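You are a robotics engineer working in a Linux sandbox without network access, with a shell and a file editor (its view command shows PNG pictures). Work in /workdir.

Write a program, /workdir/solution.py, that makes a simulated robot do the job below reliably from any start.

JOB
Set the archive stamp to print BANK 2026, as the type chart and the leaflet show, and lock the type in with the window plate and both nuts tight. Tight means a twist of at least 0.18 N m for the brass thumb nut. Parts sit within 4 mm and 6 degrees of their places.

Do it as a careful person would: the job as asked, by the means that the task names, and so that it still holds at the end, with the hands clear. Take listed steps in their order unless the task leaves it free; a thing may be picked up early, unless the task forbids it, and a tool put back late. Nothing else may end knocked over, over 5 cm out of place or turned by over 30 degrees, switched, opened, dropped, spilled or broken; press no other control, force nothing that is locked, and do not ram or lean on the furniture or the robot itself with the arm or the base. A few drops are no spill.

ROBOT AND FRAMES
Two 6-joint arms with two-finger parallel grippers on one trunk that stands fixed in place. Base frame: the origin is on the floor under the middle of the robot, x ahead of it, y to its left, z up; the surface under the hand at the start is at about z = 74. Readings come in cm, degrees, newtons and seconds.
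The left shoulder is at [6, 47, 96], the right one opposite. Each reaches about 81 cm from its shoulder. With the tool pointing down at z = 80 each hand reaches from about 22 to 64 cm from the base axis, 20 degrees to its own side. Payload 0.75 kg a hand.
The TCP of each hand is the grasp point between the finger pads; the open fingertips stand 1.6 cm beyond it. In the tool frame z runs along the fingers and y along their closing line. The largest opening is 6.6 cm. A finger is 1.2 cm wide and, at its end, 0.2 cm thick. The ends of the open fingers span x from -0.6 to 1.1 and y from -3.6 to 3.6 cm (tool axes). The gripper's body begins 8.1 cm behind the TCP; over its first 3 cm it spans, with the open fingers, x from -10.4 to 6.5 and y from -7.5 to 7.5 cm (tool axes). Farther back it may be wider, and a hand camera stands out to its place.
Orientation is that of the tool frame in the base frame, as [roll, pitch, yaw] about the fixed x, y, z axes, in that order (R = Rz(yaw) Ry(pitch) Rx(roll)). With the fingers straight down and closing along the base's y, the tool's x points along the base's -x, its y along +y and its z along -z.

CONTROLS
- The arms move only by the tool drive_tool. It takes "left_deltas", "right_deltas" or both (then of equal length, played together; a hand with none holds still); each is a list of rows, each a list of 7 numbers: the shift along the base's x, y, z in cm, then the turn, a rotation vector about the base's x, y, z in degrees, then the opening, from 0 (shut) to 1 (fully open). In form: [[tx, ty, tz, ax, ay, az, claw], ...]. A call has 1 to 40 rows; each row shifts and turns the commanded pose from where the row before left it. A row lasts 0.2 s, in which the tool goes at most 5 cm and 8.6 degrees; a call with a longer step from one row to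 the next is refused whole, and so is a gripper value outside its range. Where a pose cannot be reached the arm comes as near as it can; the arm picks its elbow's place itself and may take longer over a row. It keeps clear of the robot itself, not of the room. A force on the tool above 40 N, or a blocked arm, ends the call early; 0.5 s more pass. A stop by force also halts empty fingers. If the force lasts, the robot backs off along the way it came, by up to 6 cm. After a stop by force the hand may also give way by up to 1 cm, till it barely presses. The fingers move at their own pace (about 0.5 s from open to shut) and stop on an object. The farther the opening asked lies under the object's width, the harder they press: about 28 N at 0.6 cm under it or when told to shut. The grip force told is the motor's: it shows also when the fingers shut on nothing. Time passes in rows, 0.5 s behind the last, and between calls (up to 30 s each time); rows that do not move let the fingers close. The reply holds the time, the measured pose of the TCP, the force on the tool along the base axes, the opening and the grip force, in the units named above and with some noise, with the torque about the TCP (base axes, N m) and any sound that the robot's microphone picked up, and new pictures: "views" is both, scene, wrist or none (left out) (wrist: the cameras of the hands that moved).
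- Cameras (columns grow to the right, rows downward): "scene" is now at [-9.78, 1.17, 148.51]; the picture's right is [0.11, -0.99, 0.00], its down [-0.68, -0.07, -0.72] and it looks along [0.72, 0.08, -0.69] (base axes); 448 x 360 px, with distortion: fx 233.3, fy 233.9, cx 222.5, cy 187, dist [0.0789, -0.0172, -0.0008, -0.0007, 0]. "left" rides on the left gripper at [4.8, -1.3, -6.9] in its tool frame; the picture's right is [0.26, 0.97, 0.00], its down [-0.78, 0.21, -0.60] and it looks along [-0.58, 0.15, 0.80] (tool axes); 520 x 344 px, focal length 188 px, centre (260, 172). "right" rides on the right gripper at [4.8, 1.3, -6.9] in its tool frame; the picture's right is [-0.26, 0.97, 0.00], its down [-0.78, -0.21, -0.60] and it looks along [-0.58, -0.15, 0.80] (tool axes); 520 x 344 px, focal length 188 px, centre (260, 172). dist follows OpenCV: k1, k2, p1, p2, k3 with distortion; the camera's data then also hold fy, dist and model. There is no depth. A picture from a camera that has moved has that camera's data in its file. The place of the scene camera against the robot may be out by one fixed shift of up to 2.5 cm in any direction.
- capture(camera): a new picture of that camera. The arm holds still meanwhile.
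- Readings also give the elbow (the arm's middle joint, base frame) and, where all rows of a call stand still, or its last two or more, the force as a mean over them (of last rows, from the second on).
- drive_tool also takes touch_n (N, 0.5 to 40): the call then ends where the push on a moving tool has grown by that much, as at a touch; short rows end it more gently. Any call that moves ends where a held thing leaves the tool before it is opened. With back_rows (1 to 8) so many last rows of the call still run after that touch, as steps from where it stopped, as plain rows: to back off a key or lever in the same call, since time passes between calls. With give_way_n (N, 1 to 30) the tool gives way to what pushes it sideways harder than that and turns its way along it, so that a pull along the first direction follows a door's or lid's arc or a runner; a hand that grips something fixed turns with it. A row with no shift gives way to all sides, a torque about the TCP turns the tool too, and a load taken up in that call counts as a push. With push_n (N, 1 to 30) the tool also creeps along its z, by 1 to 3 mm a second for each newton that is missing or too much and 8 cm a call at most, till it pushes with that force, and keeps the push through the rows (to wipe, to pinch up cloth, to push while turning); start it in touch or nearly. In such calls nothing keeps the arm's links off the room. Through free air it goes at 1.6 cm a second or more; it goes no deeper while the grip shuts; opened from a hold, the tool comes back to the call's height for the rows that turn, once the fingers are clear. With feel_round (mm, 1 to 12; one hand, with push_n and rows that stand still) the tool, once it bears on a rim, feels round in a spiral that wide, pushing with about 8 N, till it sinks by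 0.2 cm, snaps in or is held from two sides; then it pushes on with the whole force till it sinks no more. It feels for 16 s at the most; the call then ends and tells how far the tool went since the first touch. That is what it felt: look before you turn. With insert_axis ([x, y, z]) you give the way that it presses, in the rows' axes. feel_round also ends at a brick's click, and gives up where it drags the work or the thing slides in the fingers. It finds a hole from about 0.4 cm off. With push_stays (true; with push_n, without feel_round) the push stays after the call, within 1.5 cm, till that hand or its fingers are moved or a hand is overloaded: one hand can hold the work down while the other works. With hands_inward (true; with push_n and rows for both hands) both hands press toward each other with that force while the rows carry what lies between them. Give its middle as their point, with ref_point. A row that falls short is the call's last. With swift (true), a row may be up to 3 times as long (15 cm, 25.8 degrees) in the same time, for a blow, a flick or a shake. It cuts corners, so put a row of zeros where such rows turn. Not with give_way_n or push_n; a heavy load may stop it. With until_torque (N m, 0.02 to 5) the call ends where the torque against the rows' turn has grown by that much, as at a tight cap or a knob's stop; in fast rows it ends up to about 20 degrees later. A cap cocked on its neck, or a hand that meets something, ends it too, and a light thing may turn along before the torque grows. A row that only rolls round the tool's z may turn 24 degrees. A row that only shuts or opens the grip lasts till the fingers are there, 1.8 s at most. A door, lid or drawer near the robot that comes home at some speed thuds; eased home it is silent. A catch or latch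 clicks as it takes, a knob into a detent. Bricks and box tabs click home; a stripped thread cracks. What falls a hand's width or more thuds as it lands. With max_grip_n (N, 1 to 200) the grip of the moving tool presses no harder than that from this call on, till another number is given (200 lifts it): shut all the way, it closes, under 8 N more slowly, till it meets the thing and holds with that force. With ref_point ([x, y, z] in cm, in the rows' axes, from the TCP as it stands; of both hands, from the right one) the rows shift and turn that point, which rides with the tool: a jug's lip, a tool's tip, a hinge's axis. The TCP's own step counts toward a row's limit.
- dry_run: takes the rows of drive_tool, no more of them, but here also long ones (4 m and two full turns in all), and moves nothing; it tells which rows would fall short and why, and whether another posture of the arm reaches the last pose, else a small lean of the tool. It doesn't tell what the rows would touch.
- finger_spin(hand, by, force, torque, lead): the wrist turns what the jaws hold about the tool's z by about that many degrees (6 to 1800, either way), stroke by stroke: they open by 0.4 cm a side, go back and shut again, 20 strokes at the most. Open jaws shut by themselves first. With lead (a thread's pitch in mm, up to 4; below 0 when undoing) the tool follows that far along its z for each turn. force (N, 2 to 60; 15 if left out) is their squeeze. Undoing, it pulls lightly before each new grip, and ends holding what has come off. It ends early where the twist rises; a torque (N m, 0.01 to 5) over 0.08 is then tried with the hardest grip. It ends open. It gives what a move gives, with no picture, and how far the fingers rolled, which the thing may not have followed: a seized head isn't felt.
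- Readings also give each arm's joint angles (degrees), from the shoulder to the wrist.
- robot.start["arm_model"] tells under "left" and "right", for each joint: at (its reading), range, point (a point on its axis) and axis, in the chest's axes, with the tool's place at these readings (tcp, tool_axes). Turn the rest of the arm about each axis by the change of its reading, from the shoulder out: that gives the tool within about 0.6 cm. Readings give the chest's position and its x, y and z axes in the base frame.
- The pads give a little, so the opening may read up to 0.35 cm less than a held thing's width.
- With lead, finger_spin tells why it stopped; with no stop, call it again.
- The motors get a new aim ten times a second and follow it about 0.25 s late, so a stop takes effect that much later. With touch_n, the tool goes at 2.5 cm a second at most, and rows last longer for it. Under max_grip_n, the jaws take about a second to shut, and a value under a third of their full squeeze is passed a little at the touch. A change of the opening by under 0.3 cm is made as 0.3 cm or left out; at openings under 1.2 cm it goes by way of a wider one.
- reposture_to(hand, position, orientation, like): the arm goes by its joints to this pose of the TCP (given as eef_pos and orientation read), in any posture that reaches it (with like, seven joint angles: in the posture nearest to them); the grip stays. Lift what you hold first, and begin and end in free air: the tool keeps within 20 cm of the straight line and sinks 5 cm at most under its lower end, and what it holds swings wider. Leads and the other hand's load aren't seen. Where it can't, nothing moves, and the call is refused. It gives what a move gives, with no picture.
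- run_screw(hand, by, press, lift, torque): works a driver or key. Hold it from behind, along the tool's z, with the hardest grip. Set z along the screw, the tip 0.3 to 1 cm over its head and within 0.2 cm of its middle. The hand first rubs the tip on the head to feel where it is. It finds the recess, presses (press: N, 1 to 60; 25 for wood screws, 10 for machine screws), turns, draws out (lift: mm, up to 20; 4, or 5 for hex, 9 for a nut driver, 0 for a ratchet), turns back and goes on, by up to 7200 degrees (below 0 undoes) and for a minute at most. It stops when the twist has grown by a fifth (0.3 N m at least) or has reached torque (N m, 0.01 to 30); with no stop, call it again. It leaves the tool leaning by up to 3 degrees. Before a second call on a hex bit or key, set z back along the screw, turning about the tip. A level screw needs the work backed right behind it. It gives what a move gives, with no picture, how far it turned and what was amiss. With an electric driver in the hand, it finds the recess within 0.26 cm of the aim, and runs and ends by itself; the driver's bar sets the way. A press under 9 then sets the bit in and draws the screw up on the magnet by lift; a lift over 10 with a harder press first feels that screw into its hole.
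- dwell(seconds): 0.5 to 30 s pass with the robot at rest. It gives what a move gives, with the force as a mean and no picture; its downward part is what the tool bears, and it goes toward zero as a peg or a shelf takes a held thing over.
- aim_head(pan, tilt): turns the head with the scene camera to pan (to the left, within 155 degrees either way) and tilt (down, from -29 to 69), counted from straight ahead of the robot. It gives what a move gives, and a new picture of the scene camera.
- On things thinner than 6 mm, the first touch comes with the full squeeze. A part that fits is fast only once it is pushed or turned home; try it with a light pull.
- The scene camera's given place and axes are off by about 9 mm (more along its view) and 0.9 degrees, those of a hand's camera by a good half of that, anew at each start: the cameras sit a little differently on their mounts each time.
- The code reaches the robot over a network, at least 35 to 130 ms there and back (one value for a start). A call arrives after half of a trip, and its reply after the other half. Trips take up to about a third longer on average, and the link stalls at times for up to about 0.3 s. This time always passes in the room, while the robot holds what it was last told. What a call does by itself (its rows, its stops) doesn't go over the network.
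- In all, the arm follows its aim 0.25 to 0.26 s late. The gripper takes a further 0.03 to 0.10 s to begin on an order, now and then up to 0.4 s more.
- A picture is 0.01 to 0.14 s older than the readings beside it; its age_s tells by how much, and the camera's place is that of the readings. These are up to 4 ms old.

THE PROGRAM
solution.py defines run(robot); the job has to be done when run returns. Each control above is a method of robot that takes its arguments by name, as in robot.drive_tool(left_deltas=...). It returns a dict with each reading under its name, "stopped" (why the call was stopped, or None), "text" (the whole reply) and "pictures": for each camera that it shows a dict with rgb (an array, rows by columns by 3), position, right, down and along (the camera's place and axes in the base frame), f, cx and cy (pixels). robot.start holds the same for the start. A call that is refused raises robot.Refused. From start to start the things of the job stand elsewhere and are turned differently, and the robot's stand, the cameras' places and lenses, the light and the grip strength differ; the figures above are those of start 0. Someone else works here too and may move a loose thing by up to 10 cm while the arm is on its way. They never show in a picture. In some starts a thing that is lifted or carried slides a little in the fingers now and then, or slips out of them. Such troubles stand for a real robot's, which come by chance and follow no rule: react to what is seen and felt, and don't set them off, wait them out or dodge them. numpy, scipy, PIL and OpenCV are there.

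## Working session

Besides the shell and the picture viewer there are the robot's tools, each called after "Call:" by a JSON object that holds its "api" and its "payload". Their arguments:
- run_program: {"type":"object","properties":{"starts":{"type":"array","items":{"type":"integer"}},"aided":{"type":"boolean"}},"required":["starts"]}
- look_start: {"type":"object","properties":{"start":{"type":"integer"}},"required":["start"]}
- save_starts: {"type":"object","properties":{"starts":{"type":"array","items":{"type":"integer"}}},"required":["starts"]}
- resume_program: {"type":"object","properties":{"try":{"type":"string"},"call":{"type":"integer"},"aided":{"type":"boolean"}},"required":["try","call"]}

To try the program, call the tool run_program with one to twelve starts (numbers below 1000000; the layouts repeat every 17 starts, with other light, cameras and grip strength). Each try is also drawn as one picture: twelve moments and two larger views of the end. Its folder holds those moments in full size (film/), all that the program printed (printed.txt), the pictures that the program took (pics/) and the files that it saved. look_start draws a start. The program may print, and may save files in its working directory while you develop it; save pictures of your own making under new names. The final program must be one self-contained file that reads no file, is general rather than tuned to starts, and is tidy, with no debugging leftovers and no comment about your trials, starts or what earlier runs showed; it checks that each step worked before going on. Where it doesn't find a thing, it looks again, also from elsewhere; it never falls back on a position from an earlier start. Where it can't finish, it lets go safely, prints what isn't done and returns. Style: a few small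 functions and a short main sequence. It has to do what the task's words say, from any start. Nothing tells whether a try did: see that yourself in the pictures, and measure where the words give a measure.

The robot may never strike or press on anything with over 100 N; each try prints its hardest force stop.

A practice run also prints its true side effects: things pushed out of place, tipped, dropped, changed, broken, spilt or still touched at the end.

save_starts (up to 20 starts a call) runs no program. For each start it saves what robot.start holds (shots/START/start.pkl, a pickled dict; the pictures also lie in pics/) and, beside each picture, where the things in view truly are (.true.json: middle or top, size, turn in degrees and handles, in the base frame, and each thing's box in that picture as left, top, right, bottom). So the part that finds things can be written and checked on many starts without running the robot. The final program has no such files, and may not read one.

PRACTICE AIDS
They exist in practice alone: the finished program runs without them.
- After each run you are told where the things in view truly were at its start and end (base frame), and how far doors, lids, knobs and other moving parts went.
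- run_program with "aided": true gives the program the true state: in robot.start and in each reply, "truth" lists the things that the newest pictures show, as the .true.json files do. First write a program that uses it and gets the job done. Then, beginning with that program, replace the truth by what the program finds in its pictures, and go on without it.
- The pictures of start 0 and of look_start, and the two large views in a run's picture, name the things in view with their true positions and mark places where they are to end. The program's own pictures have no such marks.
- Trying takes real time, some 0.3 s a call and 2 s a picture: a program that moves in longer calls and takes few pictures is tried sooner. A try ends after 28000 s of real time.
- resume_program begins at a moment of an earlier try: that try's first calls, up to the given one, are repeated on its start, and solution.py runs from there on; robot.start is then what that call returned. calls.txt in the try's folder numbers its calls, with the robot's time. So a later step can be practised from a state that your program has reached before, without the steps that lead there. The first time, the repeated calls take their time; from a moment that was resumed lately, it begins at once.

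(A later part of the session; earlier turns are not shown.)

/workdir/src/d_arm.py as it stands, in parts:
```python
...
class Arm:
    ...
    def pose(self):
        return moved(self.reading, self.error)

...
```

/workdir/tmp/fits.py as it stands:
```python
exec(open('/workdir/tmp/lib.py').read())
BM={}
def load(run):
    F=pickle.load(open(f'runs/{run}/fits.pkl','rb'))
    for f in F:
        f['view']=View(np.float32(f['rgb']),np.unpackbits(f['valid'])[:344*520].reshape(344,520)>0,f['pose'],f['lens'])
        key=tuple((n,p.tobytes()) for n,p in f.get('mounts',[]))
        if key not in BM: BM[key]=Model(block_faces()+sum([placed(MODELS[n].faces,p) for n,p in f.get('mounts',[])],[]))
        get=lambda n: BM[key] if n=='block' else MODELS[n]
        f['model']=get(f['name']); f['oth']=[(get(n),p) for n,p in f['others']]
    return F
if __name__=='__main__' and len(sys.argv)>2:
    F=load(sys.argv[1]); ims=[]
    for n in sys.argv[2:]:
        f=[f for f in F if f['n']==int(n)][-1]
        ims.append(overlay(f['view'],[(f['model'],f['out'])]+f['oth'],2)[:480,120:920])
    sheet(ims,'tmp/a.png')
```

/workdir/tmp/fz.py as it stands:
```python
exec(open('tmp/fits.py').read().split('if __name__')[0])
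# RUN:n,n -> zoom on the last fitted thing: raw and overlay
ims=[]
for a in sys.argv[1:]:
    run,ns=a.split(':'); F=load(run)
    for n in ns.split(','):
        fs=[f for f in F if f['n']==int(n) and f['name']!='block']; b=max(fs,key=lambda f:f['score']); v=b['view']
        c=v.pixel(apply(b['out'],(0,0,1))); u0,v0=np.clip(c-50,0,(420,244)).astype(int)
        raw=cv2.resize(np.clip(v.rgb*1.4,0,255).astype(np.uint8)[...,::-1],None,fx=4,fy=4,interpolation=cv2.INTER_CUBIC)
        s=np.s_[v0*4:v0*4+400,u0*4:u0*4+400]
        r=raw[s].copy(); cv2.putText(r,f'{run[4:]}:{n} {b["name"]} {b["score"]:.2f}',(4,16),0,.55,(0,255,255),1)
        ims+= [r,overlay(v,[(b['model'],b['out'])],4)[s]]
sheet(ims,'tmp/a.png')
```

Call:
{"api": "run_program", "payload": {"starts": [100,101,102,103,104,105]}}

```text
start 100: the program ran to its end; ended at 1176 s after 669 calls; force stops 2, the hardest at 44 N; side effects: none; picture: runs/057_start100/film.png
truly, at the start (base frame, cm): letter b type middle [52.8, 36.7, 75.3], turned -98.0 degrees; letter a type middle [41.4, -9.6, 75.3], turned -89.0 degrees; letter n type middle [36.5, 31.2, 75.3], turned -120.0 degrees; letter k type middle [44.2, -26.0, 75.3], turned -61.0 degrees; type spacer middle [35.9, 26.6, 75.0], turned -103.0 degrees; figure two type middle [50.0, -19.9, 75.3], turned -89.0 degrees; figure nought type middle [52.4, 28.5, 75.3], turned -65.0 degrees; figure two type middle [42.9, 40.6, 75.3], turned -91.0 degrees; figure six type middle [53.6, -4.8, 75.3], turned -61.0 degrees; window plate middle [61.8, 27.8, 75.5], turned -100.0 degrees; brass thumb nut middle [53.5, 0.4, 74.5], turned 121.0 degrees; brass thumb nut middle [57.9, -18.8, 74.5], turned 84.0 degrees; figure five type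 middle [43.0, 36.5, 75.3], turned -86.0 degrees; stamp block middle [45.0, 10.0, 76.6], turned -90.0 degrees; plate rest middle [61.8, 27.8, 74.6], turned -100.0 degrees; letter x type middle [49.0, -16.5, 75.3], turned -97.0 degrees
truly, at the end (base frame, cm): letter b type middle [44.9, 3.4, 78.3], turned -90.0 degrees; letter a type middle [45.0, 5.2, 78.3], turned -90.0 degrees; letter n type middle [45.0, 7.1, 78.3], turned -90.0 degrees; letter k type middle [45.0, 8.9, 78.3], turned -90.0 degrees; type spacer middle [45.0, 10.3, 78.0], turned -90.0 degrees; figure two type middle [45.0, 14.8, 78.3], turned -90.0 degrees; figure nought type middle [45.0, 13.2, 78.3], turned -90.0 degrees; figure two type middle [45.0, 11.6, 78.3], turned -90.0 degrees; figure six type middle [45.0, 16.4, 78.3], turned -90.0 degrees; window plate middle [44.9, 10.0, 78.0], turned -90.0 degrees; brass thumb nut middle [45.1, 21.2, 78.7], turned 118.0 degrees; brass thumb nut middle [44.9, -1.4, 78.7], turned 115.0 degrees; figure five type middle [43.0, 36.5, 75.3], turned -86.0 degrees; letter x type middle [49.0, -16.5, 75.3], turned -97.0 degrees; plate rest middle [61.8, 27.8, 74.6], turned -100.0 degrees; stamp block middle [45.0, 9.9, 76.6], turned -90.0 degrees
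[568] Trouble: stopped in row 1 (right hand): the force on the tool passed its limit at 44 N (the readings are from after the stop); the commanded pose is now the measured one.
[669] The stamp is set and locked.
[669] cpu 102 s, pictures 147

start 101: the program ran to its end; ended at 3816 s after 1789 calls; force stops 0; side effects: none; picture: runs/057_start101/film.png
truly, at the start (base frame, cm): letter b type middle [44.1, 41.6, 75.3], turned -95.0 degrees; letter a type middle [37.5, -2.5, 75.3], turned -85.0 degrees; letter n type middle [33.3, 42.7, 75.3], turned -121.0 degrees; letter k type middle [49.9, -21.8, 75.3], turned -102.0 degrees; type spacer middle [38.1, 31.8, 75.0], turned -86.0 degrees; figure two type middle [34.0, -10.3, 75.3], turned -114.0 degrees; figure nought type middle [49.3, 33.7, 75.3], turned -61.0 degrees; figure two type middle [48.6, 45.1, 75.3], turned -83.0 degrees; figure six type middle [43.8, -14.3, 75.3], turned -120.0 degrees; window plate middle [57.7, 32.9, 75.5], turned -85.0 degrees; brass thumb nut middle [60.2, -9.2, 74.5], turned 65.0 degrees; brass thumb nut middle [60.9, -16.5, 74.5], turned 113.0 degrees; figure five type middle [43.0, 36.5, 75.3], turned -86.0 degrees; plate rest middle [57.7, 32.9, 74.6], turned -85.0 degrees; stamp block middle [45.0, 10.0, 76.6], turned -90.0 degrees; letter x type middle [49.0, -16.5, 75.3], turned -97.0 degrees
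truly, at the end (base frame, cm): letter b type middle [45.0, 3.4, 78.3], turned -90.0 degrees; letter a type middle [45.0, 5.3, 78.3], turned -90.0 degrees; letter n type middle [45.0, 7.2, 78.3], turned -90.0 degrees; letter k type middle [45.0, 9.0, 78.3], turned -90.0 degrees; figure two type middle [45.0, 14.9, 78.3], turned -90.0 degrees; figure nought type middle [45.0, 13.3, 78.3], turned -90.0 degrees; figure two type middle [45.0, 11.7, 78.3], turned -90.0 degrees; figure six type middle [45.0, 16.5, 78.3], turned -90.0 degrees; window plate middle [45.0, 10.0, 78.0], turned -90.0 degrees; brass thumb nut middle [45.1, 21.3, 78.7], turned 25.0 degrees; brass thumb nut middle [45.1, -1.3, 78.7], turned 106.0 degrees; figure five type middle [43.0, 36.5, 75.3], turned -86.0 degrees; plate rest middle [57.7, 32.9, 74.6], turned -85.0 degrees; letter x type middle [49.0, -16.5, 75.3], turned -97.0 degrees; stamp block middle [45.1, 10.0, 76.6], turned -90.0 degrees
[50] Trouble: B is no longer where it was.
[528] Trouble: stopped in row 4 (left hand): the held thing left the tool; the commanded pose is now the measured one.
[629] Trouble: the nut is not on its stud.
[813] Trouble: the nut does not get tight.
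[999] Trouble: the nut does not get tight.
[1204] Trouble: the nut does not get tight.
[1396] Trouble: the nut does not get tight.
[1591] Trouble: the nut does not get tight.
[1785] Trouble: the nut does not get tight.
[1789] Not done: the left nut, checking the right nut, checking the left nut.
[1789] cpu 156 s, pictures 415

start 102: the program ran to its end; ended at 1157 s after 643 calls; force stops 1, the hardest at 40 N; side effects: none; picture: runs/057_start102/film.png
truly, at the start (base frame, cm): letter b type middle [50.2, 38.0, 75.3], turned -105.0 degrees; letter a type middle [35.6, -12.0, 75.3], turned -72.0 degrees; letter n type middle [33.3, 39.6, 75.3], turned -97.0 degrees; letter k type middle [38.4, -25.5, 75.3], turned -108.0 degrees; type spacer middle [44.0, 31.1, 75.0], turned -105.0 degrees; figure two type middle [41.5, -15.4, 75.3], turned -112.0 degrees; figure nought type middle [49.9, 29.3, 75.3], turned -77.0 degrees; figure two type middle [47.7, 42.8, 75.3], turned -87.0 degrees; figure six type middle [48.4, -9.9, 75.3], turned -120.0 degrees; window plate middle [60.1, 26.6, 75.5], turned -104.0 degrees; brass thumb nut middle [54.1, -1.8, 74.5], turned 66.0 degrees; brass thumb nut middle [56.4, -18.4, 74.5], turned 114.0 degrees; stamp block middle [45.0, 10.0, 76.6], turned -90.0 degrees; letter x type middle [49.0, -16.5, 75.3], turned -97.0 degrees; figure five type middle [43.0, 36.5, 75.3], turned -86.0 degrees; plate rest middle [60.1, 26.6, 74.6], turned -104.0 degrees
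truly, at the end (base frame, cm): letter b type middle [45.0, 3.5, 78.3], turned -90.0 degrees; letter a type middle [45.0, 5.4, 78.3], turned -90.0 degrees; letter n type middle [45.0, 7.3, 78.3], turned -90.0 degrees; letter k type middle [45.0, 9.2, 78.3], turned -90.0 degrees; figure two type middle [45.0, 15.0, 78.3], turned -90.0 degrees; figure nought type middle [45.0, 13.4, 78.3], turned -90.0 degrees; figure two type middle [45.0, 11.8, 78.3], turned -90.0 degrees; figure six type middle [45.0, 16.6, 78.3], turned -90.0 degrees; window plate middle [45.0, 10.1, 78.0], turned -90.0 degrees; brass thumb nut middle [44.9, 21.4, 78.7], turned -22.0 degrees; brass thumb nut middle [45.0, -1.2, 78.7], turned 157.0 degrees; figure five type middle [43.0, 36.5, 75.3], turned -86.0 degrees; plate rest middle [60.1, 26.6, 74.6], turned -104.0 degrees; letter x type middle [49.0, -16.5, 75.3], turned -97.0 degrees; stamp block middle [45.0, 10.1, 76.6], turned -90.0 degrees
[64] Trouble: B does not go into the channel.
[80] Trouble: stopped in row 6 (left hand): the force on the tool passed its limit at 40 N (the readings are from after the stop); the commanded pose is now the measured one.
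[643] The stamp is set and locked.
[643] cpu 101 s, pictures 130

start 103: the program ran to its end; ended at 1062 s after 586 calls; force stops 0; side effects: none; picture: runs/057_start103/film.png
truly, at the start (base frame, cm): letter b type middle [47.7, 35.8, 75.3], turned -91.0 degrees; letter a type middle [33.2, -3.8, 75.3], turned -100.0 degrees; letter n type middle [48.7, 46.7, 75.3], turned -67.0 degrees; letter k type middle [56.9, -23.4, 75.3], turned -55.0 degrees; type spacer middle [44.8, 31.9, 75.0], turned -102.0 degrees; figure two type middle [55.4, -3.1, 75.3], turned -77.0 degrees; figure nought type middle [37.2, 25.4, 75.3], turned -75.0 degrees; figure two type middle [42.4, 47.1, 75.3], turned -81.0 degrees; figure six type middle [41.2, -12.6, 75.3], turned -79.0 degrees; window plate middle [55.9, 35.7, 75.5], turned -89.0 degrees; brass thumb nut middle [60.6, 2.0, 74.5], turned 121.0 degrees; brass thumb nut middle [57.7, -12.0, 74.5], turned 94.0 degrees; stamp block middle [45.0, 10.0, 76.6], turned -90.0 degrees; letter x type middle [49.0, -16.5, 75.3], turned -97.0 degrees; figure five type middle [43.0, 36.5, 75.3], turned -86.0 degrees; plate rest middle [55.9, 35.7, 74.6], turned -89.0 degrees
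truly, at the end (base frame, cm): letter a type middle [44.9, 5.3, 78.3], turned -90.0 degrees; letter n type middle [45.0, 7.2, 78.3], turned -90.0 degrees; figure two type middle [45.0, 15.0, 78.3], turned -90.0 degrees; figure six type middle [45.0, 16.6, 78.3], turned -90.0 degrees; window plate middle [45.0, 10.1, 78.0], turned -90.0 degrees; brass thumb nut middle [45.0, 21.4, 78.7], turned 114.0 degrees; brass thumb nut middle [45.0, -1.2, 78.7], turned 89.0 degrees; figure five type middle [43.0, 36.5, 75.3], turned -86.0 degrees; plate rest middle [55.9, 35.7, 74.6], turned -89.0 degrees; letter x type middle [49.0, -16.5, 75.3], turned -97.0 degrees; stamp block middle [45.0, 10.1, 76.6], turned -90.0 degrees
[330] Trouble: the fingers missed plate.
[586] The stamp is set and locked.
[586] cpu 98 s, pictures 125

start 104: the program ran to its end; ended at 1194 s after 678 calls; force stops 0; side effects: none; picture: runs/057_start104/film.png
truly, at the start (base frame, cm): letter b type middle [37.7, 28.3, 75.3], turned -84.0 degrees; letter a type middle [35.1, -1.1, 75.3], turned -104.0 degrees; letter n type middle [35.6, 38.7, 75.3], turned -67.0 degrees; letter k type middle [54.4, -25.7, 75.3], turned -101.0 degrees; type spacer middle [31.3, 29.4, 75.0], turned -105.0 degrees; figure two type middle [35.2, -17.1, 75.3], turned -87.0 degrees; figure nought type middle [36.8, 20.6, 75.3], turned -120.0 degrees; figure two type middle [50.8, 41.2, 75.3], turned -96.0 degrees; figure six type middle [38.4, -9.1, 75.3], turned -63.0 degrees; window plate middle [57.8, 29.5, 75.5], turned -86.0 degrees; brass thumb nut middle [63.5, -6.5, 74.5], turned 121.0 degrees; brass thumb nut middle [57.4, -7.9, 74.5], turned 121.0 degrees; stamp block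 middle [45.0, 10.0, 76.6], turned -90.0 degrees; figure five type middle [43.0, 36.5, 75.3], turned -86.0 degrees; letter x type middle [49.0, -16.5, 75.3], turned -97.0 degrees; plate rest middle [57.8, 29.5, 74.6], turned -86.0 degrees
truly, at the end (base frame, cm): letter b type middle [45.0, 3.5, 78.3], turned -90.0 degrees; letter a type middle [45.0, 5.3, 78.3], turned -90.0 degrees; letter n type middle [45.0, 7.2, 78.3], turned -90.0 degrees; letter k type middle [45.0, 9.1, 78.3], turned -90.0 degrees; type spacer middle [45.0, 10.4, 78.0], turned -90.0 degrees; figure two type middle [45.1, 14.9, 78.3], turned -90.0 degrees; figure nought type middle [45.0, 13.3, 78.3], turned -90.0 degrees; figure two type middle [45.0, 11.7, 78.3], turned -90.0 degrees; figure six type middle [45.1, 16.5, 78.3], turned -90.0 degrees; window plate middle [45.1, 10.0, 78.0], turned -90.0 degrees; brass thumb nut middle [45.1, 21.4, 78.7], turned 33.0 degrees; brass thumb nut middle [45.1, -1.2, 78.7], turned -157.0 degrees; figure five type middle [43.0, 36.5, 75.3], turned -86.0 degrees; plate rest middle [57.8, 29.5, 74.6], turned -86.0 degrees; letter x type middle [49.0, -16.5, 75.3], turned -97.0 degrees; stamp block middle [45.1, 10.1, 76.6], turned -90.0 degrees
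[203] Trouble: 0 is no longer where it was.
[678] The stamp is set and locked.
[678] cpu 99 s, pictures 146

start 105: the program ran to its end; ended at 2010 s after 1236 calls; force stops 3, the hardest at 40 N; side effects: none; picture: runs/057_start105/film.png
truly, at the start (base frame, cm): letter b type middle [48.1, 34.7, 75.3], turned -90.0 degrees; letter a type middle [31.5, -10.4, 75.3], turned -131.0 degrees; letter n type middle [38.9, 45.2, 75.3], turned -106.0 degrees; letter k type middle [61.0, -9.7, 75.3], turned -129.0 degrees; type spacer middle [52.4, 25.4, 75.0], turned -114.0 degrees; figure two type middle [42.2, -19.3, 75.3], turned -93.0 degrees; figure nought type middle [36.5, 26.4, 75.3], turned -108.0 degrees; figure two type middle [45.7, 41.0, 75.3], turned -108.0 degrees; figure six type middle [35.9, -0.7, 75.3], turned -98.0 degrees; window plate middle [60.0, 25.0, 75.5], turned -84.0 degrees; brass thumb nut middle [55.6, -4.7, 74.5], turned 80.0 degrees; brass thumb nut middle [62.4, -22.4, 74.5], turned 55.0 degrees; stamp block middle [45.0, 10.0, 76.6], turned -90.0 degrees; figure five type middle [43.0, 36.5, 75.3], turned -86.0 degrees; letter x type middle [49.0, -16.5, 75.3], turned -97.0 degrees; plate rest middle [60.0, 25.0, 74.6], turned -84.0 degrees
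truly, at the end (base frame, cm): letter b type middle [44.4, 3.6, 78.6], turned -90.0 degrees; letter a type middle [44.4, 5.6, 78.7], turned -90.0 degrees; letter n type middle [44.4, 7.4, 78.6], turned -90.0 degrees; letter k type middle [44.4, 9.3, 78.6], turned -90.0 degrees; type spacer middle [44.4, 10.7, 78.4], turned -90.0 degrees; figure two type middle [44.4, 15.2, 78.6], turned -90.0 degrees; figure nought type middle [44.4, 13.6, 78.6], turned -90.0 degrees; figure two type middle [44.4, 12.0, 78.6], turned -90.0 degrees; figure six type middle [44.4, 16.8, 78.6], turned -90.0 degrees; window plate middle [44.5, 10.1, 78.3], turned -90.0 degrees; brass thumb nut middle [44.3, 21.4, 79.1], turned 37.0 degrees; brass thumb nut middle [44.3, -1.2, 79.1], turned 54.0 degrees; figure five type middle [43.0, 36.5, 75.3], turned -86.0 degrees; letter x type middle [49.0, -16.5, 75.3], turned -97.0 degrees; plate rest middle [60.0, 25.0, 74.6], turned -84.0 degrees; stamp block middle [44.7, 10.1, 77.0], turned -90.0 degrees
[46] Trouble: B was not found.
[107] Trouble: B does not go into the channel.
[132] Trouble: B does not go into the channel.
[154] Trouble: A is no longer where it was.
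[356] Trouble: 0 is no longer where it was.
[742] Trouble: nut is no longer where it was.
[906] Trouble: the nut is not on its stud.
[954] Trouble: the stamp block is not in sight.
[1002] Trouble: the stamp block is not in sight.
[1048] Trouble: the stamp block is not in sight.
[1094] Trouble: the stamp block is not in sight.
[1141] Trouble: the stamp block is not in sight.
[1187] Trouble: the stamp block is not in sight.
[1233] Trouble: the stamp block is not in sight.
[1236] Not done: checking the right nut, checking the left nut.
[1236] cpu 170 s, pictures 365
```

```bash
cd /workdir; cat > tmp/lg.sh <<'EOF'
#!/bin/bash
# lg.sh RUN from to : compact log
awk -F'[][]' -v a=$2 -v b=$3 '$2>=a && $2<=b' /workdir/runs/$1/dev.txt | grep -v "fit block" | sed 's/ sag.*//; s/; the commanded pose.*//; s/  */ /g; s/0\.\([0-9]\)/.\1/g' | cut -c1-${4:-140}
EOF
sed -i 's/; s\/0\\.\\(\[0-9\]\\)\/.\\1\/g//' tmp/lg.sh; chmod +x tmp/lg.sh
for s in 100 101 102 103 104 105; do echo == $s; grep "wring\|stroke True\|thread\|NUT\|Trouble\|STOPPED\|FORCE" runs/057_start$s/dev.txt | grep -v "torque grew"| sed 's/  */ /g; s/\b0\././g' | cut -c1-110 | head -24; done
```

```text
== 100
[10] FORCE right [18.40 17.30 .10] drive_tool
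[60] FORCE left [18.90 -16.10 -2.10] drive_tool
[62] FORCE left [-19.60 23.90 5.30] drive_tool
[64] FORCE left [-17.80 17.80 -2.10] drive_tool
[96] FORCE left [18.70 -15.90 -3.70] drive_tool
[98] FORCE left [-20.70 24.30 7.00] drive_tool
[119] FORCE left [-15.70 19.30 6.70] drive_tool
[198] FORCE left [-15.10 17.30 8.80] drive_tool
[317] FORCE left [20.30 -13.30 -3.90] drive_tool
[348] FORCE right [18.20 21.30 -3.60] drive_tool
[358] thread [.07 -.00 -.38] rise .28 [.03 .04 1.98] [.11 -.04 1.98]
[374] FORCE right [-14.60 -19.30 .10] drive_tool
[405] stroke True -149 .03
[410] FORCE right [-16.20 -19.40 .30] drive_tool
[414] wring [.23 .14 .08 .31 .39] 26.9
[423] wring [.22 .19 .07 .18 .40] 26.8
[427] NUT .008226554605954561
[436] FORCE right [-17.20 -17.70 5.00] drive_tool
[465] thread [.06 .11 -.40] rise .35 [-.01 -.01 1.92] [-.05 .00 1.92]
[520] stroke True -138 .03
[525] wring [.36] 26.7
[530] wring [.38] 26.8
[534] NUT .18014291486169043
[547] wring [.28 .18 .19 .22 .40] 27.5
== 101
[8] FORCE right [-16.50 -20.00 -2.20] drive_tool
[10] FORCE right [20.50 19.60 -1.30] drive_tool
[14] FORCE right [-23.50 -9.30 -3.40] drive_tool
[45] FORCE left [-19.40 16.80 -2.00] drive_tool
[50] Trouble: B is no longer where it was.
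[63] FORCE right [-18.70 -15.40 -.30] drive_tool
[104] FORCE left [-16.30 22.10 -1.30] drive_tool
[110] FORCE left [18.80 -17.60 -2.70] drive_tool
[112] FORCE left [-18.50 24.80 2.20] drive_tool
[114] FORCE left [-22.40 28.20 9.00] drive_tool
[121] FORCE left [-13.80 23.80 .30] drive_tool
[126] FORCE left [17.30 -22.00 -2.10] drive_tool
[133] FORCE left [20.00 -17.20 -6.70] drive_tool
[135] FORCE left [-16.40 19.30 3.00] drive_tool
[156] FORCE left [19.30 -16.40 -4.70] drive_tool
[158] FORCE left [-15.90 19.80 4.60] drive_tool
[197] FORCE left [18.70 -14.60 -5.00] drive_tool
[199] FORCE left [-15.10 17.90 5.40] drive_tool
[242] FORCE left [19.00 -14.50 -6.00] drive_tool
[384] FORCE right [23.90 13.20 -4.90] drive_tool
[407] FORCE right [20.00 24.70 -2.90] drive_tool
[408] FORCE right [-17.80 -22.30 .20] drive_tool
[416] thread [.13 -.25 -.40] rise .37 [.02 -.00 1.88] [.09 -.01 1.88]
[417] FORCE right [17.20 21.90 2.40] drive_tool
== 102
[8] FORCE right [-16.40 -18.10 -2.60] drive_tool
[10] FORCE right [20.50 18.40 -.10] drive_tool
[33] FORCE left [-25.50 2.20 -2.40] drive_tool
[35] FORCE left [-23.10 11.10 -1.50] drive_tool
[45] FORCE left [-18.70 16.20 -1.70] drive_tool
[55] FORCE left [-18.80 24.10 -2.50] drive_tool
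[59] FORCE left [-16.40 19.20 .70] drive_tool
[62] FORCE left [-20.40 22.60 9.40] drive_tool
[63] FORCE left [-19.50 24.70 11.00] drive_tool
[64] FORCE left [10.80 -8.30 20.90] drive_tool
[64] Trouble: B does not go into the channel.
[67] FORCE left [22.80 -26.10 -1.90] drive_tool
[72] FORCE left [-15.20 18.60 .30] drive_tool
[77] FORCE left [21.00 -19.60 -5.40] drive_tool
[79] drive_tool STOPPED stopped in row 6 (left hand): the force on the tool passed its limit at 40 N (the read
[80] Trouble: stopped in row 6 (left hand): the force on the tool passed its limit at 40 N (the readings are f
[98] FORCE left [-16.50 20.80 -.70] drive_tool
[101] FORCE left [17.80 -19.50 -3.40] drive_tool
[106] FORCE left [19.80 -19.90 -4.10] drive_tool
[108] FORCE left [-23.10 28.90 6.00] drive_tool
[125] FORCE right [-11.40 -20.90 7.50] drive_tool
[145] FORCE left [20.20 -18.50 -5.40] drive_tool
[147] FORCE left [-21.80 24.20 4.80] drive_tool
[161] FORCE left [-15.50 19.40 .20] drive_tool
== 103
[8] FORCE right [-18.40 -19.20 -2.50] drive_tool
[10] FORCE right [18.20 17.00 -.30] drive_tool
[37] FORCE left [21.80 -12.80 -2.60] drive_tool
[54] FORCE left [-15.60 21.00 -1.90] drive_tool
[63] FORCE left [-17.30 22.60 4.40] drive_tool
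[71] FORCE left [-12.20 22.70 .30] drive_tool
[84] FORCE left [18.50 -15.70 -4.60] drive_tool
[107] FORCE left [-15.00 19.50 4.40] drive_tool
[144] FORCE left [19.30 -13.70 -5.70] drive_tool
[219] FORCE right [-20.40 -18.90 1.10] drive_tool
[221] FORCE right [-21.80 -19.80 2.90] drive_tool
[222] FORCE right [-22.00 -19.60 3.10] drive_tool
[224] FORCE right [24.00 22.40 -6.20] drive_tool
[330] Trouble: the fingers missed plate.
[342] FORCE right [-20.20 -14.30 2.90] drive_tool
[344] FORCE right [-21.20 -13.80 4.20] drive_tool
[363] FORCE right [21.00 22.10 -2.20] drive_tool
[371] thread [.06 -.10 -.40] rise .27 [-.27 .01 1.85] [-.14 -.02 1.86]
[424] stroke True -136 .03
[432] wring [.34] 32.4
[441] wring [.28 .31 .32 .38] 33.0
[445] NUT .08566793680455476
[451] FORCE left [-19.00 15.90 2.30] drive_tool
[453] FORCE left [-22.20 18.00 4.80] drive_tool
== 104
[8] FORCE right [-18.40 -19.20 -2.90] drive_tool
[10] FORCE right [21.30 20.20 .10] drive_tool
[14] FORCE right [-25.20 -10.40 -2.90] drive_tool
[16] FORCE right [21.40 10.70 -2.40] drive_tool
[33] FORCE left [-25.10 2.40 -2.00] drive_tool
[35] FORCE left [-21.60 11.60 -1.80] drive_tool
[45] FORCE left [-19.10 15.40 -2.60] drive_tool
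[54] FORCE left [-16.40 23.10 -.90] drive_tool
[60] FORCE left [17.60 -16.30 -3.70] drive_tool
[62] FORCE left [-19.00 23.20 2.90] drive_tool
[85] FORCE left [20.70 -18.40 -5.00] drive_tool
[87] FORCE left [-18.80 22.80 3.00] drive_tool
[109] FORCE left [18.40 -17.40 -6.30] drive_tool
[111] FORCE left [-18.20 21.70 3.70] drive_tool
[147] FORCE left [20.10 -15.80 -6.60] drive_tool
[149] FORCE left [-17.80 20.80 4.60] drive_tool
[168] FORCE left [19.80 -14.00 -4.90] drive_tool
[170] FORCE left [-15.60 19.40 4.90] drive_tool
[191] FORCE left [19.40 -14.60 -6.10] drive_tool
[203] Trouble: 0 is no longer where it was.
[210] FORCE right [-12.90 -21.50 -2.90] drive_tool
[216] FORCE right [21.00 19.60 -1.30] drive_tool
[218] FORCE right [-22.60 -10.90 -2.60] drive_tool
[239] FORCE left [-21.90 11.40 -3.10] drive_tool
== 105
[8] FORCE right [-16.80 -17.60 -2.50] drive_tool
[35] FORCE left [-21.50 10.40 -2.50] drive_tool
[46] Trouble: B was not found.
[98] FORCE left [-14.60 20.70 -.90] drive_tool
[105] FORCE left [-18.10 18.60 8.10] drive_tool
[106] FORCE left [-17.20 20.60 6.90] drive_tool
[107] FORCE left [-15.50 19.40 11.40] drive_tool
[107] Trouble: B does not go into the channel.
[123] FORCE left [-16.00 19.30 -.90] drive_tool
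[130] FORCE left [-18.50 19.20 8.60] drive_tool
[131] FORCE left [-21.20 25.10 9.60] drive_tool
[132] Trouble: B does not go into the channel.
[135] FORCE left [18.20 -20.90 -1.40] drive_tool
[143] FORCE left [-16.90 21.70 4.90] drive_tool
[154] Trouble: A is no longer where it was.
[168] FORCE right [-22.10 -9.30 -1.70] drive_tool
[189] FORCE left [-20.60 14.30 -2.40] drive_tool
[229] FORCE left [16.80 -16.50 -5.80] drive_tool
[231] FORCE left [-20.10 24.40 6.00] drive_tool
[254] FORCE left [-17.90 22.10 5.40] drive_tool
[263] FORCE right [-19.90 -13.80 1.80] drive_tool
[265] FORCE right [-22.40 -15.30 2.90] drive_tool
[266] FORCE right [-19.70 -15.00 2.80] drive_tool
[356] Trouble: 0 is no longer where it was.
```

```bash
cd /workdir && sed -i 's/| grep -v "fit block" /| grep -v "fit block\\|FORCE" /' tmp/lg.sh; for s in 100 101 102 103 104 105; do echo == $s; grep "wring\|stroke True\|thread\|NUT" runs/057_start$s/dev.txt | sed 's/  */ /g; s/\b0\././g' | cut -c1-90 | head -17 | tr '\n' ';' ; echo; done; tmp/lg.sh 057_start101 519 660 110 | grep -v "grip\|error\|roll -165\|  fit nut" | head -70
```

```text
== 100
[358] thread [.07 -.00 -.38] rise .28 [.03 .04 1.98] [.11 -.04 1.98];[405] stroke True -149 .03;[414] wring [.23 .14 .08 .31 .39] 26.9;[423] wring [.22 .19 .07 .18 .40] 26.8;[427] NUT .008226554605954561;[465] thread [.06 .11 -.40] rise .35 [-.01 -.01 1.92] [-.05 .00 1.92];[520] stroke True -138 .03;[525] wring [.36] 26.7;[530] wring [.38] 26.8;[534] NUT .18014291486169043;[547] wring [.28 .18 .19 .22 .40] 27.5;[566] wring [.27 .04 .21 .27 .09 .01 .01 .12 .12 .15] 19.4;[628] wring [.22 .20 .09 .14 .30 .33] 26.9;[641] wring [.32 .24 .19 .07 .21 .37] 26.9;[645] NUT .1082837378006758;[656] wring [.31 .40] 26.4;[662] wring [.31 .37] 27.3;
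== 101
[416] thread [.13 -.25 -.40] rise .37 [.02 -.00 1.88] [.09 -.01 1.88];[476] stroke True -138 .03;[487] wring [.21 .23 .30 .39] 24.6;[495] wring [.15 .22 .30 .38] 23.8;[499] NUT .13377469887382176;[596] thread [-.18 .11 -.25] rise 1.28 [.11 .00 1.99] [.09 -.00 1.99];[623] thread [.01 .13 -.44] rise .27 [.13 .01 1.87] [.11 -.00 1.87];[695] wring [.06 .04 .10 .07 .10 .02 .02 -.01 .07 .01] 24.1;[877] wring [-.01 -.04 .06 .00 .04 .03 .03 .02 .07 .02] 23.5;[1064] wring [.03 .11 .09 .10 .01 .10 .19 .05 .02 .02] 24.0;[1078] wring [.01 .08 .05 .07 .06 .04 .13 .05 .13 .11] 23.6;[1269] wring [.03 .08 .08 .06 .04 .00 .03 .01 .06 .13] 23.9;[1460] wring [.02 -.02 .08 .04 .14 .14 .11 .11 .04 .13] 23.9;[1655] wring [-.00 .14 .13 .07 .04 .07 .02 .02 .16 .00] 24.5;[1670] wring [.12 .10 .14 .12 .12 .13 .11 .11 .13 .01] 24.5;
== 102
[422] thread [.06 -.17 -.42] rise .25 [-.12 .01 2.00] [.03 -.01 2.00];[468] stroke True 164 .12;[475] wring [.28 .38] 33.3;[485] wring [.25 .37] 32.9;[489] NUT .11726087915990036;[526] thread [.15 .06 -.50] rise .08 [.14 -.05 1.74] [.06 .04 1.74];[574] stroke True -145 .03;[579] wring [.37] 32.8;[590] wring [.29 .19 .12 .20 .38] 33.4;[594] NUT .10926308753103342;[607] wring [.19 .33 .41] 32.8;[614] wring [.15 .26 .36] 33.7;[618] NUT -.04523992592463344;[631] wring [.30 .32 .21 .24 .42] 33.2;[636] wring [.41] 32.8;[640] NUT .10586247690989126;
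== 103
[371] thread [.06 -.10 -.40] rise .27 [-.27 .01 1.85] [-.14 -.02 1.86];[424] stroke True -136 .03;[432] wring [.34] 32.4;[441] wring [.28 .31 .32 .38] 33.0;[445] NUT .08566793680455476;[480] thread [.16 .06 -.45] rise .25 [-.12 .00 1.89] [-.13 -.01 1.89];[521] stroke True -136 .03;[527] wring [.31 .50] 33.1;[532] wring [.35] 32.9;[536] NUT .20375345608886164;[549] wring [.18 .06 .27 .38] 33.3;[558] wring [.23 .09 .17 .32 .43] 32.8;[562] NUT .023125241947269615;[573] wring [.31 .41] 32.7;[579] wring [.31 .34] 32.9;[583] NUT .13725982885694066;
== 104
[420] thread [.21 -.07 -.45] rise .06 [-.10 .02 2.11] [.09 -.03 2.11];[473] stroke True -144 .03;[484] wring [.20 .16 .10 .14 .26 .34] 25.0;[498] wring [.26 .16 .15 .10 .18 .36] 24.9;[502] NUT .16108951524012127;[542] thread [-.08 .10 -.50] rise .22 [.02 -.03 1.83] [.00 .02 1.83];[586] stroke True -143 .03;[600] wring [.18 .17 .02 .15 .24 .32 .29 .16 .25 .39] 25.0;[606] wring [.37] 24.7;[610] NUT .06211942766987022;[630] wring [.07 .03 .21 .17 .06 .13 .44] 24.7;[643] wring [.30 .26 .16 .26 .35] 25.0;[647] NUT .04103295004777863;[665] wring [.33 .31 .13 .27 .31 .07 .09 .31 -.00 .08] 25.1;[671] wring [.39] 25.2;[675] NUT .13985417164298042;
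== 105
[573] thread [.18 -.19 -.54] rise .36 [.19 .02 1.94] [.35 -.02 1.91];[632] stroke True -145 .03;[647] wring [.18 .09 .07 .15 .26 .29 .29 .14 .25 .32] 23.3;[665] wring [.04 -.01 .01 .08 .01 .02 .06 -.03 .03 .02] 18.1;[685] stroke True -163 .02;[701] wring [.25 .25 .04 .16 .22 .04 .23 -.01 .03 .05] 16.9;[711] wring [.28 .39] 22.7;[719] NUT -.00016806519413137266;[807] thread [-.05 -.12 -.26] rise .31 [.03 -.00 1.91] [-.00 .01 1.91];[850] stroke True -141 .03;[860] wring [.27 .25 .06 .13 .29 .36] 23.0;[874] wring [.25 .13 .22 .23 .30 .13 .21 .28 .09 .03] 22.4;[878] NUT .14065186455397338;[902] wring [.10 .05 .01 .07 .05 .04 .05 .03 .09 .01] 17.8;
[519] r to [31.99 -47.00 91.00] off [-0.08 -0.03 0.47 0.37 -1.24 0.16] w 4.26
[520] l to [33.23 1.33 83.45] off [-0.29 0.41 -1.12 1.26 0.61 -0.17] w 4.23
[521] l to [33.23 1.33 83.45] off [-0.09 -0.02 -0.44 0.21 0.24 -0.16] w 4.23
[522] recognise nut 0.93 [32.52 0.92 73.90] 1
[522] fit nut 0.94 [0.01 -0.01 -0.11 0.08 0.28 0.52]
[523] l to [32.60 0.84 79.45] off [-0.11 0.14 -0.13 0.08 0.02 0.34] w 4.23
[524] fit nut 0.93 [0.05 0.02 -0.02 0.17 -0.05 0.87]
[525] l to [32.64 0.86 75.95] off [-0.08 0.08 -0.12 0.26 0.28 0.24] w 4.23
[527] drive_tool STOPPED stopped in row 4 (left hand): the held thing left the tool
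[528] Trouble: stopped in row 4 (left hand): the held thing left the tool
[530] l to [32.55 1.00 82.91] off [0.17 -0.12 -0.49 -0.21 -0.22 0.00] w 1.4
[532] l to [31.99 47.00 91.00] off [0.28 -0.12 0.65 -0.25 -1.44 -0.12] w 1.4
[533] r to [24.00 -6.00 86.50] off [-0.17 -0.16 -0.78 -0.33 0.46 -0.01] w 5.66
[535] r to [33.00 -6.00 86.50] off [-0.24 0.01 -0.23 -0.44 0.46 -0.10] w 5.66
[537] r to [42.00 -6.00 86.50] off [0.06 -0.17 -0.14 -0.24 0.16 -0.09] w 5.66
[539] r to [50.05 -6.91 86.58] off [0.05 -0.13 0.01 -0.29 0.10 0.20] w 5.66
[541] r to [56.91 -8.44 86.37] off [-0.14 0.18 -0.08 0.15 0.14 -0.00] w 5.66
[543] r to [60.00 -25.00 86.50] off [0.12 0.11 -0.04 -0.45 -0.35 -0.38] w 5.66
[545] r to [51.00 -25.00 86.50] off [0.03 -0.11 -0.08 0.27 -0.24 0.12] w 5.66
[547] r to [42.00 -25.00 86.50] off [0.12 -0.04 0.34 0.37 -0.34 0.12] w 5.66
[549] r to [33.00 -25.00 86.50] off [0.07 0.08 0.18 0.37 -0.04 0.11] w 5.66
[551] r to [24.00 -25.00 86.50] off [0.00 0.12 0.03 0.47 -0.33 0.22] w 5.66
[553] r to [31.99 -47.00 91.00] off [-0.38 -0.13 -0.22 -0.34 0.75 -0.22] w 5.66
[554] l to [24.00 38.00 86.50] off [0.14 0.08 0.06 0.17 -0.15 0.51] w 1.4
[556] l to [33.00 38.00 86.50] off [-0.30 -0.02 -0.45 0.16 0.86 -0.07] w 1.4
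[558] l to [42.00 38.00 86.50] off [0.01 0.04 -0.11 -0.05 0.26 -0.18] w 1.4
[560] l to [51.00 38.00 86.50] off [-0.00 0.00 -0.32 0.26 0.16 0.01] w 1.4
[562] l to [60.00 38.00 86.50] off [-0.00 -0.03 -0.06 0.16 -0.05 0.31] w 1.4
[564] l to [58.32 16.04 86.61] off [-0.12 0.19 -0.15 0.21 0.31 -0.33] w 1.4
[566] l to [51.00 15.00 86.50] off [0.20 -0.14 0.05 -0.35 -0.24 -0.19] w 1.4
[568] l to [42.00 15.00 86.50] off [0.14 -0.17 0.32 -0.15 -0.34 -0.10] w 1.4
[570] l to [33.00 15.00 86.50] off [-0.03 -0.02 0.30 -0.04 -0.15 0.21] w 1.4
[572] l to [24.00 15.00 86.50] off [0.04 0.06 0.15 -0.44 -0.25 0.20] w 1.4
[573] recognise spacer 0.07 [16.34 56.95 74.00] 77
[573] recognise spacer 0.00 [16.18 60.07 74.00] -90
[573] recognise spacer 0.10 [14.42 55.18 73.93] -90
[573] recognise spacer 0.00 [12.43 55.57 74.00] -90
[573] recognise spacer 0.15 [67.68 46.61 73.98] 20
[573] recognise spacer 0.21 [69.95 45.59 73.95] -94
[573] recognise spacer 0.29 [67.85 42.59 74.01] -91
[573] recognise spacer 0.27 [66.92 42.65 74.01] -93
[573] recognise spacer 0.10 [20.47 39.73 73.84] -15
[573] recognise spacer 0.13 [20.43 40.28 73.89] -91
[573] recognise 5 0.83 [42.81 35.95 74.04] 7
[573] recognise 5 0.83 [41.85 35.45 73.87] 5
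[573] recognise spacer 0.09 [15.38 29.81 73.94] -14
[573] recognise spacer 0.00 [12.43 32.07 74.00] -90
[573] recognise spacer 0.28 [55.30 23.22 74.14] -83
[573] recognise spacer 0.14 [52.52 24.34 73.84] -91
[573] recognise spacer 0.02 [67.59 23.80 73.91] 13
[573] recognise spacer 0.20 [69.01 23.29 73.94] -91
[573] recognise spacer 0.26 [49.32 21.91 73.92] -75
[573] recognise spacer 0.18 [47.25 21.71 73.81] 0
[573] recognise spacer 0.35 [59.17 21.68 73.96] 6
[573] recognise spacer 0.13 [56.39 22.08 74.12] -77
[573] recognise spacer 0.35 [56.46 21.32 74.26] 6
[573] recognise spacer 0.17 [56.28 22.03 74.09] -81
[573] recognise spacer 0.28 [49.75 17.01 73.88] -77
[573] recognise spacer 0.22 [49.49 16.08 73.82] 87
[573] recognise spacer 0.08 [20.35 14.84 73.92] -30
[573] recognise spacer 0.00 [17.43 16.57 74.00] -90
[573] recognise spacer 0.18 [73.76 13.39 73.93] -60
[573] recognise spacer 0.19 [74.45 15.69 73.98] -92
[573] recognise spacer 0.26 [66.10 14.13 73.97] 74
[573] recognise spacer 0.30 [65.72 15.38 73.97] -92
[573] recognise spacer 0.21 [49.75 13.36 73.86] -90
[573] recognise spacer 0.10 [48.95 12.90 73.97] -73
[573] recognise spacer 0.05 [21.33 10.55 74.00] -75
[573] recognise spacer 0.00 [18.18 12.82 74.00] -90
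[573] recognise spacer 0.13 [49.85 7.37 73.84] -89
```

```bash
cd /workdir && sed -i 's/grep -v "fit block\\|FORCE"/grep -v "fit block\\|FORCE\\|recognise spacer 0.[0-3]"/' tmp/lg.sh; tmp/lg.sh 057_start101 616 712 100 | grep -v "grip \|roll -165\|  fit nut\|roll -[1-4]\|roll [05] \|roll -5 " | head -60; echo; tmp/lg.sh 057_start105 646 665 100 | head -32
```

```text
[616] error l [-0.11 -0.50 -0.15 1.07 1.82 0.01]
[616] fit nut 0.69 [0.00 0.00 0.00 -0.01 -0.88 0.03]
[617] l to [44.75 20.42 80.97] off [-0.03 0.02 -0.02 0.05 0.06 0.08] w 2.44
[621] roll 109.89383658343372 {'until_torque': 0.15} -> False 110.1 Tz -0.04 w 2.44 [44.59 20.58 80.
[623] thread [0.01 0.13 -0.44] rise 0.27 [0.13 0.01 1.87] [0.11 -0.00 1.87]
[625] roll 165 {'until_torque': 0.15} -> False 164.5 Tz 0.01 w 2.44 [44.76 20.50 80.50]
[629] fit nut 0.10 [0.15 -0.08 0.00 -0.01 0.07 0.00]
[629] Trouble: the nut is not on its stud.
[631] l to [44.89 20.45 84.66] off [0.13 -0.09 0.05 -0.24 -0.34 0.00] w 5.24
[633] l to [31.99 47.00 91.00] off [0.17 -0.04 0.61 -0.03 -1.08 0.08] w 5.24
[634] r to [27.00 -3.00 88.00] off [-0.05 -0.02 -0.17 0.06 0.05 -0.19] w 6.58
[636] r to [36.00 -3.00 88.00] off [-0.24 0.07 -0.02 -0.04 0.15 -0.29] w 6.58
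[638] r to [44.53 -3.56 88.05] off [-0.19 -0.09 -0.19 -0.23 0.39 0.10] w 6.58
[640] r to [51.35 -5.54 87.90] off [0.06 -0.04 -0.51 -0.68 0.42 0.27] w 6.58
[642] r to [58.45 -6.64 87.42] off [0.07 -0.03 0.52 0.07 -0.23 0.15] w 6.58
[644] r to [60.99 -22.92 88.11] off [-0.06 0.00 0.12 -0.04 -0.18 -0.31] w 6.58
[646] r to [54.00 -22.00 88.00] off [0.28 0.06 -0.12 -0.03 -0.24 0.02] w 6.58
[648] r to [45.00 -22.00 88.00] off [0.12 -0.03 0.32 0.26 -0.24 -0.08] w 6.58
[650] r to [36.00 -22.00 88.00] off [0.05 0.03 0.37 0.57 -0.23 0.22] w 6.58
[652] r to [27.00 -22.00 88.00] off [0.00 0.06 -0.04 0.47 -0.14 0.02] w 6.58
[654] r to [31.99 -47.00 91.00] off [-0.17 -0.07 0.02 -0.53 0.16 0.11] w 6.58
[655] l to [27.00 41.00 88.00] off [0.06 0.27 0.11 -0.04 -0.38 -0.11] w 5.24
[657] l to [36.00 41.00 88.00] off [-0.21 -0.28 -0.52 0.07 1.12 0.22] w 5.24
[659] l to [45.00 41.00 88.00] off [-0.07 -0.00 -0.22 0.17 0.32 0.10] w 5.24
[661] l to [54.00 41.00 88.00] off [-0.02 -0.02 -0.19 -0.03 0.02 -0.00] w 5.24
[663] l to [63.00 41.00 88.00] off [-0.16 0.02 -0.06 -0.13 0.12 0.10] w 5.24
[665] l to [60.39 19.38 88.06] off [0.03 -0.15 0.06 0.26 0.11 0.02] w 5.24
[667] l to [54.00 18.00 88.00] off [0.09 0.07 -0.46 0.16 0.12 -0.10] w 5.24
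[669] l to [45.00 18.00 88.00] off [0.03 -0.11 0.20 0.07 -0.28 -0.01] w 5.24
[671] l to [36.00 18.00 88.00] off [0.08 -0.10 0.45 -0.43 -0.38 -0.01] w 5.24
[673] l to [27.00 18.00 88.00] off [0.12 0.05 0.22 -0.33 -0.28 -0.01] w 5.24
[674] recognise 5 0.78 [42.82 35.93 74.17] 6
[674] recognise 5 0.81 [41.87 35.42 74.09] 6
[674] recognise spacer 0.40 [48.90 20.83 74.04] -88
[674] recognise X 0.83 [49.62 -17.38 74.12] -5
[674] recognise X 0.84 [49.20 -17.16 73.79] -5
[675] l to [44.65 20.49 84.10] off [-0.17 0.08 -0.47 0.19 0.73 -0.04] w 5.24
[676] error l [-0.12 -0.57 -0.30 1.49 1.64 0.01]
[676] brass 3.8625383
[676] fit nut 0.83 [0.07 0.03 -0.45 0.02 0.06 -0.00]
[677] l to [44.65 20.49 80.37] off [0.00 -0.10 0.11 0.22 -0.03 -0.05] w 3.84
[680] fit nut 0.63 [0.23 -0.02 -0.00 -0.03 0.11 -0.00]
[680] error l [-0.36 -0.55 -0.30 1.49 1.64 0.01]
[685] nut 0.63 [0.23 -0.02 -0.00] [0.11 -0.02 0.11] 2.44
[695] wring [0.06 0.04 0.10 0.07 0.10 0.02 0.02 -0.01 0.07 0.01] 24.1
[698] fit nut 0.65 [0.11 0.08 -0.00 -0.04 -0.03 0.00]
[698] error l [-0.46 -0.63 -0.29 1.49 1.64 0.01]
[699] nut 0.65 [0.11 0.08 -0.00] [0.10 0.09 0.03] 2.49
[700] roll 165 {'until_torque': 0.13} -> False 164.7 Tz 0.07 w 2.49 [44.52 20.39 80.13]
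[700] stroke False 165 0.00
[703] fit nut 0.68 [0.02 -0.00 0.01 -0.02 -0.00 0.00]
[703] error l [-0.48 -0.63 -0.30 1.49 1.64 0.01]
[704] nut 0.68 [0.02 -0.00 0.01] [0.02 0.17 -0.08] 2.49
[705] roll 165 {'until_torque': 0.13} -> False 164.6 Tz -0.02 w 2.49 [44.54 20.42 80.15]
[705] stroke False 165 0.00
[708] fit nut 0.65 [-0.08 0.07 0.00 -0.04 -0.00 0.00]
[708] error l [-0.40 -0.69 -0.30 1.49 1.64 0.01]
[711] nut 0.65 [-0.08 0.07 0.00] [0.15 0.03 -0.12] 2.49
[712] roll 165 {'until_torque': 0.13} -> False 164.9 Tz 0.06 w 2.49 [44.49 20.46 80.27]
[712] stroke False 165 0.00

[646] roll 0 {} -> False -0.9 Tz 0.2 w 2.4 [44.66 -1.32 80.15]
[647] roll 5 {} -> False 3.9 Tz 0.33 w 2.4 [44.61 -1.37 80.16]
[647] wring [0.18 0.09 0.07 0.15 0.26 0.29 0.29 0.14 0.25 0.32] 23.3
[648] grip 3.8 3.81
[649] roll -45 {} -> False -44.4 Tz 0.03 w 3.81 [44.80 -1.10 80.32]
[650] fit nut 0.68 [0.11 0.15 -0.00 0.00 0.02 -0.00]
[650] error r [-0.25 -0.64 -0.30 4.44 5.49 -2.66]
[655] grip 0 0.0
[655] nut 0.68 [0.12 0.14 -0.00] [-0.05 -0.13 -0.68] 0.0
[656] roll -40 {} -> False -40.2 Tz 0.03 w 0.0 [44.80 -0.94 81.06]
[657] roll -35 {} -> False -35.1 Tz 0.0 w 0.0 [44.82 -1.01 80.82]
[658] roll -30 {} -> False -30.1 Tz 0.04 w 0.0 [44.74 -1.11 80.65]
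[659] roll -25 {} -> False -25.3 Tz 0.1 w 0.0 [44.70 -1.11 80.65]
[660] roll -20 {} -> False -20.1 Tz -0.02 w 0.0 [44.73 -1.11 80.63]
[661] roll -15 {} -> False -15.2 Tz 0.01 w 0.0 [44.70 -1.13 80.65]
[662] roll -10 {} -> False -10.0 Tz 0.02 w 0.0 [44.78 -0.98 81.02]
[663] roll -5 {} -> False -5.0 Tz -0.04 w 0.0 [44.76 -1.04 80.80]
[664] roll 0 {} -> False 0.2 Tz 0.02 w 0.0 [44.74 -1.10 80.90]
[665] roll 5 {} -> False 4.8 Tz 0.01 w 0.0 [44.72 -1.07 80.90]
[665] wring [0.04 -0.01 0.01 0.08 0.01 0.02 0.06 -0.03 0.03 0.02] 18.1
```

```bash
cd /workdir && grep "fit nut" runs/057_start101/dev.txt | awk -F'[][]' '$2>=500 && $2<=700' | cut -c1-70 | tr '\n' ';'; python tmp/fz.py 057_start101:524,581,589,608,616,629,676,499 2>&1 | tail -2
```

```text
[506]    fit nut 0.87 [0.00 -0.01 0.25 0.83 0.54 -2.46];[508]    fit nut 0.86 [0.01 -0.12 0.11 -0.10 0.67 -1.72];[513]    fit nut 0.89 [0.03 0.23 -0.12 0.31 0.06 0.00];[522]    fit nut 0.94 [0.01 -0.01 -0.11 0.08 0.28 0.52];[524]    fit nut 0.93 [0.05 0.02 -0.02 0.17 -0.05 0.87];[577]    fit nut 0.93 [0.04 0.01 -0.11 -0.20 0.92 -0.55];[579]    fit nut 0.91 [0.05 0.07 0.06 -0.41 1.37 0.15];[587]    fit nut 0.77 [0.03 0.00 0.07 0.01 0.64 0.01];[589]    fit nut 0.68 [0.00 -0.00 0.01 0.00 -1.09 0.01];[600]    fit nut 0.72 [0.15 0.04 0.03 -0.03 0.38 -0.01];[606]    fit nut 0.93 [0.04 0.00 -0.05 -0.07 0.90 0.40];[608]    fit nut 0.91 [0.02 0.04 0.05 -0.05 1.27 0.38];[614]    fit nut 0.78 [-0.00 -0.00 0.02 0.02 0.06 -0.01];[616]    fit nut 0.69 [0.00 0.00 0.00 -0.01 -0.88 0.03];[629]    fit nut 0.10 [0.15 -0.08 0.00 -0.01 0.07 0.00];[676]    fit nut 0.83 [0.07 0.03 -0.45 0.02 0.06 -0.00];[680]    fit nut 0.63 [0.23 -0.02 -0.00 -0.03 0.11 -0.00];[698]    fit nut 0.65 [0.11 0.08 -0.00 -0.04 -0.03 0.00];                                                                  ~~~^^^^^^^^^^^^^^^^^^^^^^^^^^^^
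ValueError: max() iterable argument is empty
```

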